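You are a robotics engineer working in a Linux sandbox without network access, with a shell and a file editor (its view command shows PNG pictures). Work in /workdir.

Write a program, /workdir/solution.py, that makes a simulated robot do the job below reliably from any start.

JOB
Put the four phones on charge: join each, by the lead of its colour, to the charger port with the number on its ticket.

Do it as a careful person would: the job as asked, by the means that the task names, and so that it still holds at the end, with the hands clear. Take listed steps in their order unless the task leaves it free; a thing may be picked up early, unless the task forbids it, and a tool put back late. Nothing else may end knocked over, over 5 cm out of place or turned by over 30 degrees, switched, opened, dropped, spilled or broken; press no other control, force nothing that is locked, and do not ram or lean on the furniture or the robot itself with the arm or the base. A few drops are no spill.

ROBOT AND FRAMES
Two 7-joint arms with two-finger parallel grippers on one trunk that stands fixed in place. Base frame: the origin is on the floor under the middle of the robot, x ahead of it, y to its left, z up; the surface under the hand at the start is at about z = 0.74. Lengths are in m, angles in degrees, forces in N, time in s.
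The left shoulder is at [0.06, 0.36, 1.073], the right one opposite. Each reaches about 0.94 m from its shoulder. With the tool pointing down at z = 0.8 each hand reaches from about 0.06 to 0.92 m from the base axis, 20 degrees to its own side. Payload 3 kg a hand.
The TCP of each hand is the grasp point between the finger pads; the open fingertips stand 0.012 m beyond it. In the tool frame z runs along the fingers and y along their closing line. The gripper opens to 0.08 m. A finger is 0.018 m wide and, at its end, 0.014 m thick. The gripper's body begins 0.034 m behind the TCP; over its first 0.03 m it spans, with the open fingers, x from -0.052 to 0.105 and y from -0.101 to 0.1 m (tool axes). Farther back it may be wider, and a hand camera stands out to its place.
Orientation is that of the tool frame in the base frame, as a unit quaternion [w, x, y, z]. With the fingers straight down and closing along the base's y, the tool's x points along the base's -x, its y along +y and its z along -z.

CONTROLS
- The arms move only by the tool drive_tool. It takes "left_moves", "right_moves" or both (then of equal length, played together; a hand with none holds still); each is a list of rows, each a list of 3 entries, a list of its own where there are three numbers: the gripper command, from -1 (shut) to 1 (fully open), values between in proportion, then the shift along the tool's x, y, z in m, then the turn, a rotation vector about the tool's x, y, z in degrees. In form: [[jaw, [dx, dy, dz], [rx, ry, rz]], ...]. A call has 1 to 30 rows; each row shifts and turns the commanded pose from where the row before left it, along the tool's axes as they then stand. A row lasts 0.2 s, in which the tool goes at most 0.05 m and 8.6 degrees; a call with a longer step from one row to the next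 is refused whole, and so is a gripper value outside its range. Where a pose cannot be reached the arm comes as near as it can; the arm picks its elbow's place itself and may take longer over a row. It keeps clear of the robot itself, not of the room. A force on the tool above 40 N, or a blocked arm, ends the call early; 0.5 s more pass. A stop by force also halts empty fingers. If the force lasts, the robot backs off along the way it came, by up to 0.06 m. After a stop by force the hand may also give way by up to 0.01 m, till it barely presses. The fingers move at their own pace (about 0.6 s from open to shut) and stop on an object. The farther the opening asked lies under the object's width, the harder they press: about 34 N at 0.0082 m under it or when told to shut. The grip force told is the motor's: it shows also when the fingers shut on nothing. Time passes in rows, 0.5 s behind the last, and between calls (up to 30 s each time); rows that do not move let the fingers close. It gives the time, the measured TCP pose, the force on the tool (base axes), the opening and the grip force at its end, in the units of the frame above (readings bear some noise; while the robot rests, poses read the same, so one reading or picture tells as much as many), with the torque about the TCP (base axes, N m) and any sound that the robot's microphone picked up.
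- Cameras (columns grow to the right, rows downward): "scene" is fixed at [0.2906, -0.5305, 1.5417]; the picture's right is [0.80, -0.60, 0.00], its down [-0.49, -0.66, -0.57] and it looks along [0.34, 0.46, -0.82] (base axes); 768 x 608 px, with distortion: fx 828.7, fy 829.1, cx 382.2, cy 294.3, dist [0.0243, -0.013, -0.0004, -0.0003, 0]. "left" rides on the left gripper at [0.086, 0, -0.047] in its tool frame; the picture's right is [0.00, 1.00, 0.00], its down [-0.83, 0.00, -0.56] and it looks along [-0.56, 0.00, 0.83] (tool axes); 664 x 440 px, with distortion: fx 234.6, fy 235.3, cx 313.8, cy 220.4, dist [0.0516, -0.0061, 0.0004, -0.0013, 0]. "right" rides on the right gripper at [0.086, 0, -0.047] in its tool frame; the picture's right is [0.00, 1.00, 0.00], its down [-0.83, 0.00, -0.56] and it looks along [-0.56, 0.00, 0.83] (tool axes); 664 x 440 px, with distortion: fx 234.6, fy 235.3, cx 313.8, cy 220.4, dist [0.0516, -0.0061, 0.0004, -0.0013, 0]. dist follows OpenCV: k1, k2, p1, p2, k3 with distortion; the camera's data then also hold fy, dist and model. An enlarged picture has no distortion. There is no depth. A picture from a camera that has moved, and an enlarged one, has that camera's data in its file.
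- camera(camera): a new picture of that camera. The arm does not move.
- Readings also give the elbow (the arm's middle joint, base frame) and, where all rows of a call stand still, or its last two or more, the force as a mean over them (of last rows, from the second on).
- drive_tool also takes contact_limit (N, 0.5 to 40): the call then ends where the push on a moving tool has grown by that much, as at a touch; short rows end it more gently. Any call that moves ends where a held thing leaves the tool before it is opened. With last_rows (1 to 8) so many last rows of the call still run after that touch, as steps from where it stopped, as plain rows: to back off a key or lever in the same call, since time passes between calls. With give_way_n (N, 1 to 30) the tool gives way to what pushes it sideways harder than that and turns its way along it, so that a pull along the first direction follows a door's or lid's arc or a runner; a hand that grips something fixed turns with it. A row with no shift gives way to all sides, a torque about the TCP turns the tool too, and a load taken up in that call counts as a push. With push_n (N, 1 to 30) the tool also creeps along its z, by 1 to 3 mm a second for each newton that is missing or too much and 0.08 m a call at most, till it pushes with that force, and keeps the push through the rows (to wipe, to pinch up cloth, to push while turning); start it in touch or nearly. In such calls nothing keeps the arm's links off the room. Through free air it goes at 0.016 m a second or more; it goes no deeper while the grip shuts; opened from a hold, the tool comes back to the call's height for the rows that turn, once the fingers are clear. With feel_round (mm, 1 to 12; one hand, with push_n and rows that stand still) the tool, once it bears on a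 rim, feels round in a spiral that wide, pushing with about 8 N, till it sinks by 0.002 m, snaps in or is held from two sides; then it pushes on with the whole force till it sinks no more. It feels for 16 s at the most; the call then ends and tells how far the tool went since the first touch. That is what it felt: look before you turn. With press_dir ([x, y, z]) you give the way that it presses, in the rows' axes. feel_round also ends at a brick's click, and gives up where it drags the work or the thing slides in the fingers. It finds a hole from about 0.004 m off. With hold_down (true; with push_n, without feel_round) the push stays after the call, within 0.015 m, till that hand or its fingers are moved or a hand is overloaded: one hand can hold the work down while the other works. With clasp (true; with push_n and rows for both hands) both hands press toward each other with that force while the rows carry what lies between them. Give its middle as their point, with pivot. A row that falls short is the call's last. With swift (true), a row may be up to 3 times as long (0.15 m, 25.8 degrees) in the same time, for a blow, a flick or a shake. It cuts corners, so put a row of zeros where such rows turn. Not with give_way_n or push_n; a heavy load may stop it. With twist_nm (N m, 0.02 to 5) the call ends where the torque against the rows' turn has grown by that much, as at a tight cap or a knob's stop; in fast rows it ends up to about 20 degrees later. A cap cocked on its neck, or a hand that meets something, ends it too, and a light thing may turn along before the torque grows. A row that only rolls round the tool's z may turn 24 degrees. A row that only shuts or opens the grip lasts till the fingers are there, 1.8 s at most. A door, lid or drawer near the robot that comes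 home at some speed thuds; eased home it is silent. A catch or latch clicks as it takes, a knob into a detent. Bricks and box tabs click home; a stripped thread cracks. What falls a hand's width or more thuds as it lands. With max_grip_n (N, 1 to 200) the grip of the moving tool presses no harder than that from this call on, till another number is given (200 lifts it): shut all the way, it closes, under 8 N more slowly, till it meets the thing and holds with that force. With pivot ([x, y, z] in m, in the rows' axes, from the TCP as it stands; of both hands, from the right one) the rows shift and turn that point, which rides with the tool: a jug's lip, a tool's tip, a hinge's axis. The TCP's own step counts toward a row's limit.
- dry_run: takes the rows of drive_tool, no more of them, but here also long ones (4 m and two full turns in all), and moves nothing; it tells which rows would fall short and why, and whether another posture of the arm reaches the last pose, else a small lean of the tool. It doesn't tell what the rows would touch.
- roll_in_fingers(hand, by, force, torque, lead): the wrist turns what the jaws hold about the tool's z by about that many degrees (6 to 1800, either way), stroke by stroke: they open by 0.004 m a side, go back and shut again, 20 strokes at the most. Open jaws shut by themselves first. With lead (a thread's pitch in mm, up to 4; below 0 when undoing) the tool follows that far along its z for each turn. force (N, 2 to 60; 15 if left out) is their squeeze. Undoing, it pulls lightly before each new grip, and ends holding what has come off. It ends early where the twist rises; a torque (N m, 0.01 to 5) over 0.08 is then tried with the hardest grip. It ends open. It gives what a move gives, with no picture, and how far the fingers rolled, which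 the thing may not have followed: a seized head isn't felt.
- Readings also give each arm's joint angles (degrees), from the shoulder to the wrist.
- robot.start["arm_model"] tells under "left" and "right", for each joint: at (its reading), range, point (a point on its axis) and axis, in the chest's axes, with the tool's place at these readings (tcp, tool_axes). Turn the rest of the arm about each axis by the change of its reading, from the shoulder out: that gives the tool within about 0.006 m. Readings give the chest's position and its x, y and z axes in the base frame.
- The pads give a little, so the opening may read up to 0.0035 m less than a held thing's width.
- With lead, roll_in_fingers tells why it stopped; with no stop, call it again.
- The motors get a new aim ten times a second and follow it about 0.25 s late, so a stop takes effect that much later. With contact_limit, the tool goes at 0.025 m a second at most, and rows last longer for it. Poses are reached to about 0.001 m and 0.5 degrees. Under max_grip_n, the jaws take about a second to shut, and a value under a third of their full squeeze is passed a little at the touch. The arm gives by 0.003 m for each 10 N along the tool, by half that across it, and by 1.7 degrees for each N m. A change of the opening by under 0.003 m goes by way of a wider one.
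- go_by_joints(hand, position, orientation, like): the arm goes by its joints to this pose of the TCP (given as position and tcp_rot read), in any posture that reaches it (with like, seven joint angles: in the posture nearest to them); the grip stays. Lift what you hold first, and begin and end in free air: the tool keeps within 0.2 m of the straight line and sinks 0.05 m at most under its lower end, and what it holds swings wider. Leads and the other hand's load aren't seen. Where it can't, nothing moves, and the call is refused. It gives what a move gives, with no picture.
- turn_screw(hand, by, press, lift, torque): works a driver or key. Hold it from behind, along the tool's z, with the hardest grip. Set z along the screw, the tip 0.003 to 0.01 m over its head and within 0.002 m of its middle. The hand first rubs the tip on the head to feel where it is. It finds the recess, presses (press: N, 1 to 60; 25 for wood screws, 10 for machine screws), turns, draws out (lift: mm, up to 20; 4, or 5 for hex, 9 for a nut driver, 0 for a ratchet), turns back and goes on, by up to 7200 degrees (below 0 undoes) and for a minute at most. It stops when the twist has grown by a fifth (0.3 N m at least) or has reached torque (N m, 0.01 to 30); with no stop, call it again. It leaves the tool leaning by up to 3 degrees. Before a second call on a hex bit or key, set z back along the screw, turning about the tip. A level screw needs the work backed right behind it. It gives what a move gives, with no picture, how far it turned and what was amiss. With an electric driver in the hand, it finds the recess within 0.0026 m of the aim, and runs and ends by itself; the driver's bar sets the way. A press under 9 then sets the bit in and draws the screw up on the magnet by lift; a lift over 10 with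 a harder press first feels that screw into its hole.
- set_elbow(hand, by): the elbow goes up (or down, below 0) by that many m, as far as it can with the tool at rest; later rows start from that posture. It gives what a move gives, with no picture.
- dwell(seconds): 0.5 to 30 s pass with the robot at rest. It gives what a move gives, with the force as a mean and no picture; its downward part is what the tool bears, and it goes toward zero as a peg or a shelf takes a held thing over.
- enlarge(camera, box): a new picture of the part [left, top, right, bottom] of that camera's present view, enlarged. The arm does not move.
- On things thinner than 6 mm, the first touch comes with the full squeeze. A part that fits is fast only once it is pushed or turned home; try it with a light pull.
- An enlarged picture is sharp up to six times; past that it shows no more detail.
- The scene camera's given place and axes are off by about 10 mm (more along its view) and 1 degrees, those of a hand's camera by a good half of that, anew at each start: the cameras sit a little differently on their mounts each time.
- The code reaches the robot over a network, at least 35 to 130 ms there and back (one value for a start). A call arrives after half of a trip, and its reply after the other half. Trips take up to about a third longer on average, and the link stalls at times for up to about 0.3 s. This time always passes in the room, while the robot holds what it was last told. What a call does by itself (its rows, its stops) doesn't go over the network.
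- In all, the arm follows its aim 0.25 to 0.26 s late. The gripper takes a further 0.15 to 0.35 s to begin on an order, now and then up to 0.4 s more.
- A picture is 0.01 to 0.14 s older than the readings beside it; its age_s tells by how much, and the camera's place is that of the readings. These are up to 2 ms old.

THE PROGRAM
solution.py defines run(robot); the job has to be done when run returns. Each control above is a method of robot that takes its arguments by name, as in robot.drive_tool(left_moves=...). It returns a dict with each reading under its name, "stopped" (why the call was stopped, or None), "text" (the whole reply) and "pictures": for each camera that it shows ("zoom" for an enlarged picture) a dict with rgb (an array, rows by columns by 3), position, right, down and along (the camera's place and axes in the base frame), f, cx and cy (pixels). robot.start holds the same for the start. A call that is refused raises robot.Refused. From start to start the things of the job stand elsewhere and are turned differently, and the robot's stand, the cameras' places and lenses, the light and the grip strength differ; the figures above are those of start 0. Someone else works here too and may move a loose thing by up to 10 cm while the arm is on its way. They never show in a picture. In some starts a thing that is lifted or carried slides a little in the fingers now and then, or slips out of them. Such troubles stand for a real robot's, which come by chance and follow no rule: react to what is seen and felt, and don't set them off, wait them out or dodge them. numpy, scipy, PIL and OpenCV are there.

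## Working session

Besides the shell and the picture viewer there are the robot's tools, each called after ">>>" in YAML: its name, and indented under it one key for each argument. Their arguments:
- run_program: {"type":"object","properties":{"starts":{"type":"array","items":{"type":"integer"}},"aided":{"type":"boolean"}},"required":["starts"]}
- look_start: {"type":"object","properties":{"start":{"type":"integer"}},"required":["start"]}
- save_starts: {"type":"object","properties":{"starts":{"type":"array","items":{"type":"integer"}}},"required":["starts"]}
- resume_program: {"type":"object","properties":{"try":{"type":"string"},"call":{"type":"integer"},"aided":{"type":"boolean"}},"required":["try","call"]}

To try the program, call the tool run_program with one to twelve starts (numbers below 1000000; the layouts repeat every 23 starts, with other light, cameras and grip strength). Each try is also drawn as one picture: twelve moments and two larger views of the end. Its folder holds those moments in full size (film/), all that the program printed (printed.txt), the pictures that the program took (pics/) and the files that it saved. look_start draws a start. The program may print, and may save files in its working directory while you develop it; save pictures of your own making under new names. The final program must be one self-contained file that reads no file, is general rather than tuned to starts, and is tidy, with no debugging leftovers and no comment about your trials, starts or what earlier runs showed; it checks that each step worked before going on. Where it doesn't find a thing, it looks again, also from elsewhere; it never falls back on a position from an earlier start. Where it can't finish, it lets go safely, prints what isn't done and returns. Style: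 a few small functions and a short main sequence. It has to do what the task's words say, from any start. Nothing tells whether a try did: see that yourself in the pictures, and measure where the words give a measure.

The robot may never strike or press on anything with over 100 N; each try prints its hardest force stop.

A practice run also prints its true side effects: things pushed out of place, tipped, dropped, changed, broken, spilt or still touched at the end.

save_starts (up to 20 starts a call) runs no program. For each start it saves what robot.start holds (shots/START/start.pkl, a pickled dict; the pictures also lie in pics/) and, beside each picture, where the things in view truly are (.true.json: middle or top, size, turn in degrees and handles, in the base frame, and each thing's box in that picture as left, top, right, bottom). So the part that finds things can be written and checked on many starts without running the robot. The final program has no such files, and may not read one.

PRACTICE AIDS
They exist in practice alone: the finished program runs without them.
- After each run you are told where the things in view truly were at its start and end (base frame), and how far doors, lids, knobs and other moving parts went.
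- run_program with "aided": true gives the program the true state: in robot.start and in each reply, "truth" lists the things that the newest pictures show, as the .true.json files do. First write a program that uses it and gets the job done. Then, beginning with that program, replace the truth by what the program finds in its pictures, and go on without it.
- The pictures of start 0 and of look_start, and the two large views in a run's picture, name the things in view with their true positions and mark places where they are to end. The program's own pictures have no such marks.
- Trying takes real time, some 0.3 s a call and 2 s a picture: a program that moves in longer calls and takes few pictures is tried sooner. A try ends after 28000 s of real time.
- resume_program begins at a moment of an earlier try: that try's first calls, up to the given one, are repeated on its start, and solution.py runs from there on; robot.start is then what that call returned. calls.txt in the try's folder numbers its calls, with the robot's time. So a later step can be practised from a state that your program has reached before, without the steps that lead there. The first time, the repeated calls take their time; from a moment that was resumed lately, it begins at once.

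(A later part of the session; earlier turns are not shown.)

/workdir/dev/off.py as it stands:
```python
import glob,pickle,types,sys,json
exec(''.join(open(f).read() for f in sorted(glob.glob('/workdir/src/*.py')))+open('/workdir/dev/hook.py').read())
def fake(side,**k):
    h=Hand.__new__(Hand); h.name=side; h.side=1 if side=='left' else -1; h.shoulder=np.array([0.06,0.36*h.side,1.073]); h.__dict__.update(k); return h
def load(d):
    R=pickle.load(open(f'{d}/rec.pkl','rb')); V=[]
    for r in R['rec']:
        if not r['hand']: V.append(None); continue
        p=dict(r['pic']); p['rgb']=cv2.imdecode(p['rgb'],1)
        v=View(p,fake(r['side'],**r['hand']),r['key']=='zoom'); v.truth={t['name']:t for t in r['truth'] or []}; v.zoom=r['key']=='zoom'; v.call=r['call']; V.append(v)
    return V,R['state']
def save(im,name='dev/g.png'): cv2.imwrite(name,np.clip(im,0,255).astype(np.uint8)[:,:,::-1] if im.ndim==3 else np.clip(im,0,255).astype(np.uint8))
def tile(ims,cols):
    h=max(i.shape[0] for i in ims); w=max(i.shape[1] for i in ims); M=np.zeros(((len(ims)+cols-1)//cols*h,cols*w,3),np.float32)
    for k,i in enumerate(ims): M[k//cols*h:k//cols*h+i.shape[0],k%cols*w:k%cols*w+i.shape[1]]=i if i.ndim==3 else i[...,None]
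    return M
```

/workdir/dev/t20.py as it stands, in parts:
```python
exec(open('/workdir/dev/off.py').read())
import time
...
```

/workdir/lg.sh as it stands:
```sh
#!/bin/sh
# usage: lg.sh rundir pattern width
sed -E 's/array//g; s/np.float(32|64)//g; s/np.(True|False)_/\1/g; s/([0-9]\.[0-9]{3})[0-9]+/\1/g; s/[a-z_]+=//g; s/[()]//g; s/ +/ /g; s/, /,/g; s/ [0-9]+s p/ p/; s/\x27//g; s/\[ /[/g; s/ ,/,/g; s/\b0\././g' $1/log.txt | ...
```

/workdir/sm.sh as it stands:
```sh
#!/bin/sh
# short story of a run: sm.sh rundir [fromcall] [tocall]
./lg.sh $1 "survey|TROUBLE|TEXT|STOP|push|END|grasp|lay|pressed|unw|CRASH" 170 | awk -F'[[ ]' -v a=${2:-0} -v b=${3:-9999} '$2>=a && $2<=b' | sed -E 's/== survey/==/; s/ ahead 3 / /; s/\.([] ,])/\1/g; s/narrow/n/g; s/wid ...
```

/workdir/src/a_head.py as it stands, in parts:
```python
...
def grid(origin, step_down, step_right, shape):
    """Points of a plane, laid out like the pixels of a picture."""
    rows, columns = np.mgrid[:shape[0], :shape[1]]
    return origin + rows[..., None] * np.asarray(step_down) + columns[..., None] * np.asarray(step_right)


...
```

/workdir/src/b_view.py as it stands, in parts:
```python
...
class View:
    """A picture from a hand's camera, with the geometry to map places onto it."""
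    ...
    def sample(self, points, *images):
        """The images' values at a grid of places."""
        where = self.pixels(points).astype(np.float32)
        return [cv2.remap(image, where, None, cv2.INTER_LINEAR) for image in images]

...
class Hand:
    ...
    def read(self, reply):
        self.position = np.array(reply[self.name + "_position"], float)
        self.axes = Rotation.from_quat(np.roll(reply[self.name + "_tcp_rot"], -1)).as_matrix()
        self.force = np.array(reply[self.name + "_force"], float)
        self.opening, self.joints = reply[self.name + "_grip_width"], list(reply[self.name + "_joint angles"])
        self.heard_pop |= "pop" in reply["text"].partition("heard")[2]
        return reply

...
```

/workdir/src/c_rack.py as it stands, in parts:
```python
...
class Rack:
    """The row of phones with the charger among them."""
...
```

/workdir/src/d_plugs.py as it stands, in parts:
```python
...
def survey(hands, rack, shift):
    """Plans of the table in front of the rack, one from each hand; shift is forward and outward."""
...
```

```bash
cd /workdir && cat > dev/top.py <<'E'
# usage: top.py cols scale run:idx,idx ...  (idx = second picture of a survey pair, as in the log)
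exec(open('/workdir/dev/off.py').read())
cols=int(sys.argv[1]); sc=float(sys.argv[2]); ims=[]
def load1(R,k):
    r=R['rec'][k-1]; p=dict(r['pic']); p['rgb']=cv2.imdecode(p['rgb'],1)
    return View(p,fake(r['side'],**r['hand']),r['key']=='zoom')
for a in sys.argv[3:]:
    d,ks=a.split(':'); R=pickle.load(open(f'/workdir/runs/{d.replace("_","_start")}/rec.pkl','rb')); rack=Rack(**R['state']['rack'])
    for k in map(int,ks.split(',')):
        px=0.001/sc; H,W=int(0.36/px),int(1.1/px)
        pts=grid(np.array([*(rack.middle+0.09*rack.inward+0.55*rack.left)[:2],0.744]),-px*rack.inward,-px*rack.left,(H,W))
        vs=sorted([load1(R,k-1),load1(R,k)],key=lambda v:-v.hand.side)
        A,B=[v.sample(pts,v.rgb/v.hand.grey*130)[0] for v in vs]
        im=np.clip(np.where((np.arange(W)<W//2)[None,:,None],A,B),0,255).astype(np.uint8).copy()
        for l in np.arange(-.5,.51,.1):
            for dd in (0,-.1,-.2): cv2.drawMarker(im,(int((0.55-l)/px),int((0.09-dd)/px)),(255,255,255),0,4,1)
        cv2.putText(im,f'{d}:{k}',(3,14),0,0.45,(255,255,255),1); ims.append(im)
save(tile(ims,cols),'/workdir/dev/g.png')
E
python dev/top.py 2 0.6 017_3:21,28,48,56,64,67,71,93 017_10:21,44
```

```text
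(no output)
```

View /workdir/dev/g.png

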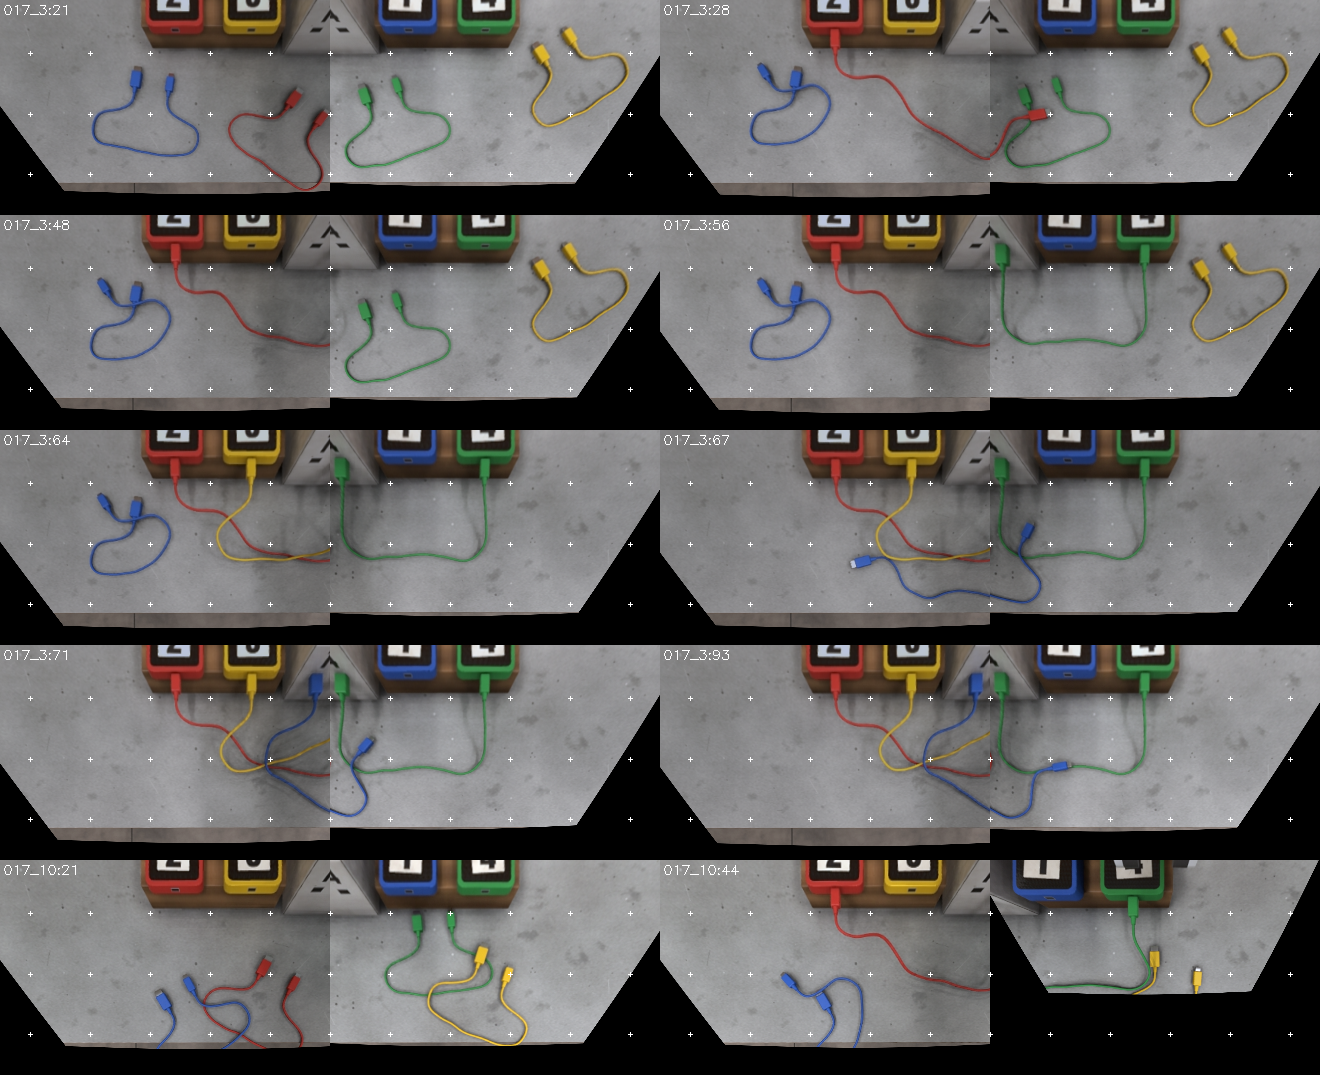

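```bash
cd /workdir && ./lg.sh runs/017_start10 "STOP" 200; ./lg.sh runs/017_start10 . 170 | awk -F'[[ ]' '$2>=192 && $2<=216'; sed -n '/^20[3-9] /p;/^21[0-3] /p' runs/017_start10/trace.txt | cut -c1-210; grep -h unw runs/017*/log.txt | cut -c1-120 | head -8
```

```text
[209 p40] STOPPED stopped in row 4 right hand: the force on the tool passed its limit at 40 N the readings are from after the stop; the commanded pose is now the measured one
[199 p39] == survey green 0 [wide,[-87.,-108.],60,.16]
[203 p40] close Pluggreen,wide,[.672,-.148,.743],61.5,.099,False [.1,.44] TRUE,[.6,.3,.473],-.5,90,[.74,.748]
[203 p40] grasp right 6 [50. 10. .] ahead 3 True
[209 p40] STOPPED stopped in row 4 right hand: the force on the tool passed its limit at 40 N the readings are from after the stop; the commanded pose is now the measured
[209 p40] down [-.315 -.179 -.007] [-1.2 -.9 .6] True
[210 p40] gripped .015 [.5 .6 .7]
[214 p41] hold [-3.179 10.419 8.219 ] from [-3.174 10.897 10. ] .041 TRUE,[-3.073,-.411,9.933],63,.0
204 right n10 jaw -0.27 d [61.7 20.9  9.9] lim None -> [0.669, -0.1522, 0.8447] F [0.2, -0.5, -0.9] w 0.0298 J [ 14  31   5 113   5  27 -37] 
205 right n4 jaw -0.27 d [10.4 -0.5 60.1] lim None -> [0.6698, -0.1534, 0.7836] F [-0.6, 0.1, -0.9] w 0.0298 J [ 14  39   4 111   7  22 -38] 
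206 right n1 jaw -0.27 d [ 2.7  0.7 18.7] lim None -> [0.6684, -0.1516, 0.7658] F [-0.3, 0.4, 0.0] w 0.0298 J [ 14  41   5 110   7  20 -38] 
207 right n1 jaw -0.27 d [ 0.1 -1.1  0.8] lim None -> [0.6702, -0.1529, 0.7637] F [-0.5, -0.5, -0.3] w 0.0298 J [ 14  42   5 110   7  20 -39] 
208 right n1 jaw -0.27 d [-0.1  0.5 -0.8] lim None -> [0.6694, -0.152, 0.7649] F [-0.8, -0.3, -0.3] w 0.0298 J [ 14  42   4 110   7  20 -38] 
209 right n4 jaw -0.27 d [ 2.2 -0.5 11. ] lim 5 -> [0.6693, -0.1527, 0.7537] F [-1.2, -0.9, 0.6] w 0.0299 J [ 15  43   4 109   6  19 -38] stopped in row 4 (right hand): the force on the tool passed its limit 
210 right n1 jaw -1.00 d [0 0 0] lim None -> [0.6693, -0.1526, 0.7539] F [0.5, 0.6, 0.7] w 0.0152 J [ 15  43   4 110   6  19 -38] 
211 right n7 jaw -1.00 d [-15.5  -0.3 -89.3] lim None -> [0.6693, -0.153, 0.8445] F [-0.4, -0.3, -0.5] w 0.0152 J [ 14  32   4 113   6  27 -37] 
212 right n12 jaw -1.00 d [-9.9 59.8 24.6] lim None -> [0.6503, -0.094, 0.8223] F [0.0, 0.5, 1.1] w 0.0152 J [26 45 -5 87 12 66 16] 
[391 669s p66] unwind [-31.4, 2.0, 20.4, 127.5, -0.6, 51.1, -10.7]
[392 670s p66] unwound [-31.4, 1.8, 20.4, 127.8, -1.0, 50.4, -10.4]
[397 679s p67] unwind [-31.2, 1.7, 20.5, 127.7, -0.9, 50.6, -10.3]
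[398 681s p67] unwound [-31.2, 1.7, 20.4, 127.7, -0.9, 50.6, -10.3]
[405 690s p69] unwind [-30.3, 1.6, 19.7, 127.7, -0.7, 50.7, -10.0]
[406 691s p69] unwound [-30.2, 1.7, 19.7, 127.5, -0.9, 51.0, -9.8]
[417 706s p70] unwind [-30.3, 1.9, 19.5, 127.6, -1.0, 50.6, -10.0]
[418 707s p70] unwound [-30.3, 1.9, 19.5, 127.6, -1.0, 50.6, -9.9]
```

```bash
cd /workdir && grep -h "TROUBLE" runs/01[4-7]*/log.txt | sed -E 's/^\[[^]]*\] //' | cut -c1-90 | sort | uniq -c | sort -rn | head -14; grep -h "did not get" runs/01[4-7]*/log.txt | cut -c1-100 | head; ./sm.sh runs/017_start1 | cut -c1-170 | head -24
```

```text
    102 TROUBLE the fingers can't get at the plug or its lead
     24 TROUBLE the right arm did not get where it was sent (None)
     17 TROUBLE the fingers shut on something other than expected
     10 TROUBLE the fingers came down on something
      2 TROUBLE the right arm did not get where it was sent (stopped in row 1 (right hand): the fo
      1 TROUBLE the right arm did not get where it was sent (stopped in row 5 (right hand): the fo
      1 TROUBLE the narrow yellow plug is not where it was
      1 TROUBLE no loose blue plug is to be seen
      1 TROUBLE in retreat the right arm did not get where it was sent (stopped in row 3 (right ha
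      1 TROUBLE Trouble('the plug slipped out of the fingers')
[518 734s p96] TROUBLE the right arm did not get where it was sent (stopped in row 1 (right hand): t
[133 187s p30] TROUBLE the right arm did not get where it was sent (stopped in row 1 (right hand): t
[123 169s p28] TROUBLE the right arm did not get where it was sent (stopped in row 5 (right hand): t
[185 280s p39] TROUBLE the right arm did not get where it was sent (None)
[195 301s p41] TROUBLE the right arm did not get where it was sent (None)
[205 318s p43] TROUBLE the right arm did not get where it was sent (None)
[215 335s p45] TROUBLE the right arm did not get where it was sent (None)
[225 354s p47] TROUBLE the right arm did not get where it was sent (None)
[419 650s p77] TROUBLE the right arm did not get where it was sent (None)
[573 886s p101] TROUBLE the right arm did not get where it was sent (None)

[68 p21] == red 0 [w,[-62,111],3,.15,n,[-59,55],3,.15] | r 0 [7 10 ] | lay [-172 303]
[90 p24] == red 0 [w,[-77,133],-21,.15,n,[-59,60],-22,.15] | l 0 [-24 10 ] | Ln [-115 15] 67 0 97 | PUSH
[118 p28] == red 0 [w,[-118,41],-42,.13] | r 0 [-44 10 ] | PUSH
[147 p32] == green 0 [w,[-94,-89],6,.17,n,[-106,-159],-6,.2] | r 0 [-6 10 ] | Ln [-115 -65] 67 0 103 | PUSH
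[178 p36] == green 0 [w,[-111,-49],84,.21] | r 0 [84 10 ] | PUSH
[204 p40] == yellow 0 [w,[-111,-270],-18,.2,n,[-126,-323],-16,.18] | r 53 [-22  ] ahead 72 False | lay [-134 263]
[225 p43] == yellow 0 [w,[-111,-269],-16,.2,n,[-125,-323],-18,.19] | r 42 [-51  ] ahead 40 False | Lw [-144 313] 68 [-77 35] 40 | TEXT [right hand out of reach,approached
[255 p46] == yellow 1 [w,[-97,318],-8,.28,n,[-152,302],20,.32] | l 2 [-7 17 ] | Lw [-125 313] 65 [-77 35] 41
[283 p49] == yellow 0 [w,[-74,38],-28,.15,n,[-124,311],72,.37] | l 12 [48 10 ] | PUSH
[309 p53] == yellow 0 [w,[-75,39],-38,.15] | r 15 [-12 10 ] ahead 6 | PUSH
[337 p57] == blue 0 [w,[-83,249],70,.2,n,[-151,235],150,.14] | r 0 [150 10 ] | TROUBLE shut on something other than expected
[358 p60] == blue 1 [w,[-83,249],69,.2,n,[-150,234],148,.18] | r 0 [152 10 ] | TROUBLE shut on something other than expected
[378 p63] == blue 2 [w,[-81,249],69,.28,n,[-150,235],150,.14] | TROUBLE cant get at the plug or its lead
[390 p66] == blue 3 [w,[-83,248],68,.2,n,[-148,233],153,.19] | unwind [-31,2.0,20,127,-.6,51,-10] | unwound [-31,1.8,20,127,-1.0,50,-10] | TROUBLE cant get at the plug or
[404 p69] == blue 4 [w,[-83,247],64,.18,n,[-149,232],150,.17] | unwind [-30,1.6,19,127,-.7,50,-10] | unwound [-30,1.7,19,127,-.9,51,-9.8] | l 75 [4 10 ] ahead 188 False |
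[424 p72] == blue 5 [w,[-84,247],78,.27,n,[-155,235],146,.15] | r 5 [147 3 ] ahead 0 | TROUBLE shut on something other than expected | unwind [-41,1.4,30,128,-.5,50,-10] 
[446 p75] == blue 6 [w,[-84,248],75,.22,n,[-155,234],148,.19] | r 5 [147 3 ] ahead 0 | TROUBLE shut on something other than expected | unwind [-51,2.0,40,127,-1.6,50,-9.7
[469 p78] == blue 7 [w,[-84,247],75,.16,n,[-156,236],148,.16] | unwind [-32,2.3,21,127,-1.0,50,-10] | unwound [-13,2.1,2.2,127,.0,50,-11] | TROUBLE cant get at the plug o
[482 p81] == blue 8 [w,[-84,248],76,.21,n,[-154,235],147,.19] | TROUBLE cant get at the plug or its lead
[494 p84] == blue 9 [w,[-84,247],78,.24,n,[-155,234],148,.15] | l 58 [-37  ] ahead 144 False | Ln [-134 234] 69 [-163 -84] 34
[521 p87] == blue 0 [w,[-19,247],39,.55,n,[-210,-80],-124,.16] | r 0 [206 10 ] | Ln [-134 253] 67 [-163 -55] 41
[548 p90] == blue 0 [w,[-120,236],50,.16,n,[-197,-82],-75,.16] | r 0 [48 10 ] | PUSH
[573 p94] == blue 0 [n,[-179,-84],-134,.13] | r 6 [198 10 ] | TROUBLE shut on something other than expected | unwind [-81,6.1,71,126,-7.6,51,-5.4] | unwound [-22,1.9,11,1
```

```bash
cd /workdir && ./sm.sh runs/017_start1 590 | cut -c1-190 | head -16; ./lg.sh runs/017_start1 "gripped|close|down" 150 | awk -F'[[ ]' '($2>=337 && $2<=376) || ($2>=573 && $2<=600)'; sed -n '/^34[4-9] /p' runs/017_start1/trace.txt | cut -c1-170; python dev/top.py 2 0.6 017_1:21,24,40,43,46,57,87,94
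```

```text
[595 p97] == blue 1 [n,[-181,-76],-142,.17] | TROUBLE cant get at the plug or its lead
[607 p100] == blue 2 [n,[-184,-81],-152,.26] | TROUBLE cant get at the plug or its lead
[619 p103] == blue 3 [n,[-180,-79],-152,.27] | TROUBLE cant get at the plug or its lead
[631 p106] == blue 4 [n,[-183,-74],-135,.09] | r 0 [ 10 ] | TEXT [heard: pop] | Lw [-125 -323] 66 [-77 -75] 42
[679 p114] == blue 0 [n,[-96,-364],138,.37] | r 30 [51 10 ] False | Ln [-125 253] 67 [-163 -55] 41
[706 p117] == blue 0 [w,[-140,224],120,.18,n,[-153,-70],-136,.38] | r 5 [122 3 ] ahead 0 | PUSH
[730 p121] == blue 0 [n,[-157,-69],-128,.39] | TROUBLE cant get at the plug or its lead | unwind [-108,-43,87,123,47,67,-44] | unwound [-24,1.8,13,127,-.6,50,-10]
[743 p124] == blue 1 [n,[-156,-68],-124,.4] | TROUBLE cant get at the plug or its lead
[755 p127] == blue 2 [n,[-156,-70],-124,.35] | TROUBLE cant get at the plug or its lead
[767 p130] == blue 3 [n,[-155,-67],-130,.39] | TROUBLE cant get at the plug or its lead
[779 p133] == blue 4 [n,[-157,-68],-124,.27] | r 0 [ 10 ] | TEXT [heard: pop] | Lw [-125 -323] 67 [-77 -75] 42
[829 p141] == blue 0 [w,[-71,-73],20,.15,n,[-92,-278],-144,.28] | TROUBLE cant get at the plug or its lead | unwind [-31,2.1,20,127,-.6,50,-10] | unwound [-31,2.1,20,127,-.7,50,-10]
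[842 p144] == blue 1 [w,[-71,-73],20,.15,n,[-91,-277],-141,.29] | TROUBLE cant get at the plug or its lead | unwind [-30,1.9,19,127,-.9,51,-10] | unwound [-30,1.9,19,127,-.9,51,-10]
[855 p147] == blue 2 [w,[-70,-74],21,.14,n,[-92,-278],-156,.32] | TROUBLE cant get at the plug or its lead | unwind [-31,2.0,20,127,-.8,50,-10] | unwound [-31,2.0,20,127,-.8,50,-10]
[868 p150] == blue 3 [w,[-70,-74],20,.18,n,[-88,-280],-156,.35] | TROUBLE cant get at the plug or its lead | unwind [-32,2.2,22,127,-1.4,51,-9.6] | unwound [-32,2.1,22,127,-1.3,51,-9.6]
[341 p58] close Plugblue,narrow,[.608,.144,.743],150.0,.114,False [.28,.19,.11,.25] TRUE,[.8,-.3,3.225],-1.0,90,[.74,.753]
[346 p58] down [-.102 -.158 -.155] [-.5 .3 .8] False
[347 p58] gripped .013 [.2 -1. .3]
[362 p61] close Plugblue,narrow,[.608,.144,.743],151.5,.108,False [.27,.18,.11,.24] TRUE,[.7,-1.3,3.225],-1.5,90,[.74,.753]
[366 p61] down [-.467 .125 .244] [.1 -.2 -1.3] False
[367 p61] gripped .013 [. .3 -.3]
[577 p95] close Plugblue,narrow,[.580,-.179,.743],-150.0,.222,False [.22,.18] TRUE,[1.1,1.6,11.225],60.0,51,[.737,.773]
[582 p95] down [-.279 .256 .044] [.1 -.1 .2] False
[583 p95] gripped .007 [.3 .3 . ]
[599 p98] close Plugblue,narrow,[.576,-.172,.745],-160.5,.119,True [.28,.12] TRUE,[1.6,1.,6.225],76.5,63,[.737,.767]
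344 right n1 jaw -0.53 d [ 3.8  0.7 17.6] lim None -> [0.6123, 0.1418, 0.7667] F [-0.8, 0.8, 0.5] w 0.0192 J [  22   66   29   66  -21   57 -102] 
345 right n1 jaw -0.53 d [ 0.4 -0.1  1.3] lim None -> [0.6123, 0.1416, 0.7648] F [-0.8, -0.1, 1.0] w 0.0192 J [  22   67   29   66  -21   57 -102] 
346 right n4 jaw -0.53 d [ 2.1 -0.3 10.6] lim 5 -> [0.6125, 0.1416, 0.7538] F [-0.5, 0.3, 0.8] w 0.0191 J [  22   68   29   65  -21   57 -103] 
347 right n1 jaw -1.00 d [0 0 0] lim None -> [0.6125, 0.1416, 0.7538] F [0.2, -1.0, 0.3] w 0.0135 J [  22   68   29   65  -22   56 -102] 
348 right n1 jaw -1.00 d [-0.3  0.  -2. ] lim None -> [0.6125, 0.1416, 0.7562] F [0.4, -0.1, 0.0] w 0.0135 J [  22   68   29   65  -21   56 -102] 
349 right n1 jaw -0.53 d [0 0 0] lim None -> [0.6125, 0.1414, 0.7558] F [0.0, -0.4, 0.7] w 0.0189 J [  22   68   29   65  -21   56 -102] 
```

View /workdir/dev/g.png

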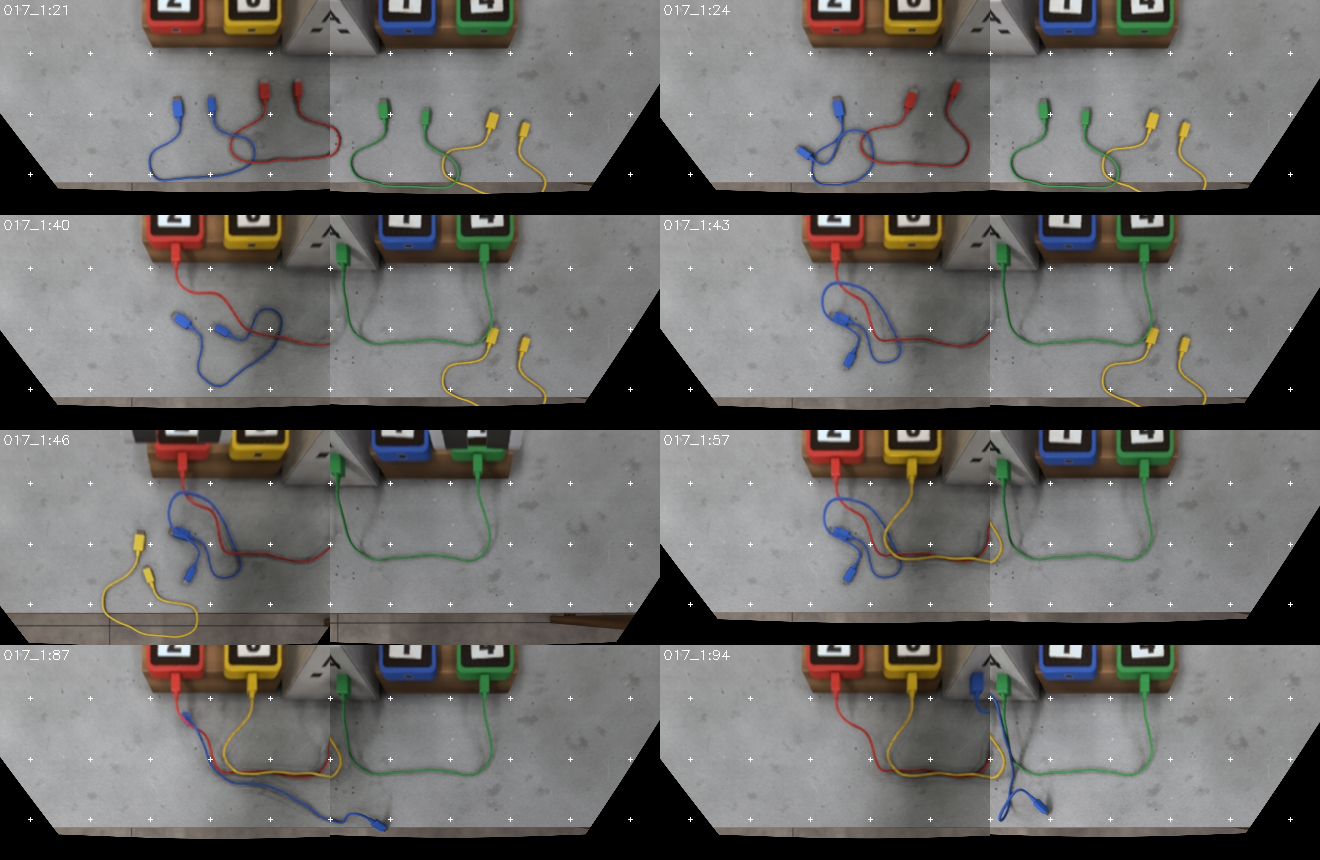

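```bash
cd /workdir
./lg.sh runs/017_start1 "TEXT|TROUBLE|gripped" 330 | awk -F'[[ ]' '($2>=225 && $2<=256)'; sed -n '/^23[5-9] /p;/^24[0-3] /p' runs/017_start1/trace.txt | cut -c1-170; grep -n "def body_grasps" -A32 src_v3b/e_act.py | cut -c1-170; grep -n "def fingertips_down" -A8 src_v3b/e_act.py | cut -c1-170
```

```text
[235 p44] gripped .001 [-.7 -.2 -.7]
[240 p44] TEXT [right hand out of reach,approached as far as the arm can: row 3 row 3: the arm would meet the other arm; short by .012 m and 2.0 degrees]
[241 p44] TROUBLE the right arm did not get where it was sent None
235 right n1 jaw -1.00 d [0 0 0] lim None -> [0.6123, -0.3441, 0.7522] F [-0.7, -0.2, -0.7] w 0.0018 J [ 20  36 -16 123  24  24  36] 
236 right n7 jaw -1.00 d [  0.1  -0.  -92.6] lim None -> [0.612, -0.3437, 0.8444] F [-0.5, 0.0, -0.3] w 0.0018 J [ 25  24 -22 126  16  33  41] 
237 right n30 jaw -1.00 d [-177.6  147.1 -325.4] lim None -> [0.6734, -0.2267, 1.2206] F [0.1, 0.3, -0.5] w 0.002 J [ 41  -9 -28 122 -13  23  11] 
238 right n30 jaw -1.00 d [-125.1  447.8  150.4] lim None -> [0.6329, 0.2691, 1.2199] F [-0.6, -0.4, -0.6] w 0.002 J [51 32 -5 74  4 18 -2] 
240 right n30 jaw -1.00 d [ 241.7 -204.1  184.7] lim None -> [0.636, 0.2726, 1.1896] F [0.7, -0.5, 0.0] w 0.002 J [51 35 -4 72  4 23 -2] 
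241 right n11 jaw -1.00 d [  24.9 -106.1   83.3] lim None -> [0.7364, 0.2244, 1.1072] F [-0.3, -0.1, -0.1] w 0.002 J [43 52 -5 50  8 38  5] 
242 left n1 jaw -0.54 d [0.5 1.6 4.1] lim None -> [0.5795, 0.4606, 1.0002] F [-0.8, -0.3, 0.9] w 0.0183 J [  2   2 -13 128   0  51 -11] 
81:def body_grasps(hand, rack, plug, plan, tolerated):
82-    """Ways to take a plug by its body, with no more clutter in the fingers' way than is tolerated."""
83-    width, others, crossed = BODY[plug.kind][2 if plug.on_edge else 1], plan.others(plug.colour), is_crossed(plan, plug)
84-    for turn, back in product((0, 12, -12, 24, -24, 180, 165, 195), (0.003, 0, 0.006, 0.009)):
85-        spot, skew = plug.place - back * heading(plug.yaw), abs(np.sin(np.radians(turn)))
86-        yaw, opening = wrist_yaw(hand, spot, plug.yaw + turn), width + 0.007 + 0.03 * skew
87-        inner = width / 2 + 0.002 + 0.014 * skew
88-        clutter = clutter_at(plan, others, spot, plug.yaw + turn, inner, opening)
89-        bulk = area(plan, plan.bulky, spot, plug.yaw + turn, (-0.01, 0.01), (inner, opening / 2 + 0.015))
90-        stances = [(0, LOW, 2 * clutter), (7, LOW, 12 + 2 * clutter), (-7, LOW, 12 + 2 * clutter)] * (int(clutter) <= tolerated)
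91-        stances += [(0, HIGH, 9 + clutter / 30)] * (not crossed and back < 0.005 and int(bulk) <= tolerated)
92-        for (roll, gap, cost), pitch in product(stances * (yaw is not None), (PITCH, 17, 3)):
93-            angles = (yaw, pitch, roll)
94-            position = fingertips_down(hand, spot, angles, opening, gap)
95-            if hand_is_clear(hand, rack, position, angles, opening):
96-                x, _, z = (plug.place - position) @ tool_axes(*angles)
97-                hold = np.array([x, z, pitch])
98-                fit = abs(turn) < 90 and not plug.on_edge and can_insert(hand, rack, plug, hold)
99-                cost += 30 * skew + 25 * (not fit) + abs(pitch - PITCH) / 3 + 800 * abs(back - 0.003) + 8 * crossed
100-                yield Grasp(cost, position, angles, opening, (width - 0.003, width + 0.0008), yaw - 180 * (abs(turn) > 90),
101-                            back, -0.035 * crossed * heading(plug.yaw), hold if fit else None)
102-
103-
104-def lead_grasps(hand, rack, colour, plan, path, unseen, tolerated):
105-    """Ways to take a lead and draw its plug out; path starts that unseen length behind the plug's middle."""
106-    others, anchors = plan.others(colour), [rack.port(*name) for name in rack.seated if name[0] == colour]
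107-    for k in range(4, min(len(path) - 2, 60)):
108-        spot, along, ahead = path[k], yaw_of(path[k - 2] - path[k + 2]), unseen + k * STRIDE
109-        chord = np.linalg.norm(spot - path[0])
110-        draw = (spot - path[0]) / chord * (k * STRIDE - chord + min(ahead + 0.02, 0.13))
111-        taut = any(np.linalg.norm(spot + draw - port) > max(np.linalg.norm(spot - port), SPAN + 0.06 - ahead) for port in anchors)
112-        clutter = clutter_at(plan, others, spot, along, 0.005, 0.015)
113-        if int(clutter) > tolerated or rack.local(spot)[0] < (-0.21 if ahead < STIFF else -0.18):
63:def fingertips_down(hand, spot, angles, opening, gap):
64-    """The grasp point's place at which the fingertips stand at spot, gap above the table."""
65-    lowest = np.abs(tool_axes(*angles)[2, :2]) @ [0.009, opening / 2 + 0.014]
66-    return np.array([*spot[:2], hand.table + gap + lowest]) - 0.012 * tool_axes(*angles)[:, 2]
67-
68-
69-def seated_pose(hand, rack, name, hold):
70-    """The hand's position and angles when the plug, held like that, is in its port."""
71-    angles = (rack.yaw, hold[2], 0)
```

```bash
cd /workdir && grep -h gripped runs/01[4-7]*/log.txt | awk '{print $5}' | sort -n | uniq -c | awk '{printf "%s:%s ", $2,$1}'; echo; python - <<'E'
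import json,glob
for s in (0,5,9):
    T={}
    for f in glob.glob(f'/workdir/shots/{s}/pics/*.true.json'):
        j=json.load(open(f)); j=j if isinstance(j,list) else j.get('things',j)
        for t in j: T[t['name']]=t
    print(s,[n for n in T if 'plug' not in n and 'lead' not in n])
E
```

```text
0:3 0.0001:1 0.0018:2 0.0019:2 0.002:2 0.0021:2 0.0022:3 0.0023:1 0.0024:1 0.0025:1 0.0026:4 0.0027:2 0.0042:1 0.0053:1 0.0055:1 0.0068:1 0.0069:1 0.0072:1 0.0073:1 0.011:1 0.0111:3 0.0112:4 0.0113:2 0.0114:9 0.0115:15 0.0116:28 0.0117:15 0.0118:20 0.0119:5 0.012:1 0.0121:1 0.0122:3 0.0123:1 0.0129:1 0.013:2 0.0132:1 0.0133:1 0.0134:1 0.0135:2 0.0137:1 0.0139:1 0.0144:1 0.0146:1 0.0147:1 0.0148:2 0.0149:8 0.015:11 0.0151:12 0.0152:17 0.0153:14 0.0154:11 0.0155:4 0.0156:1 0.0158:1 
0 []
5 []
9 []
```

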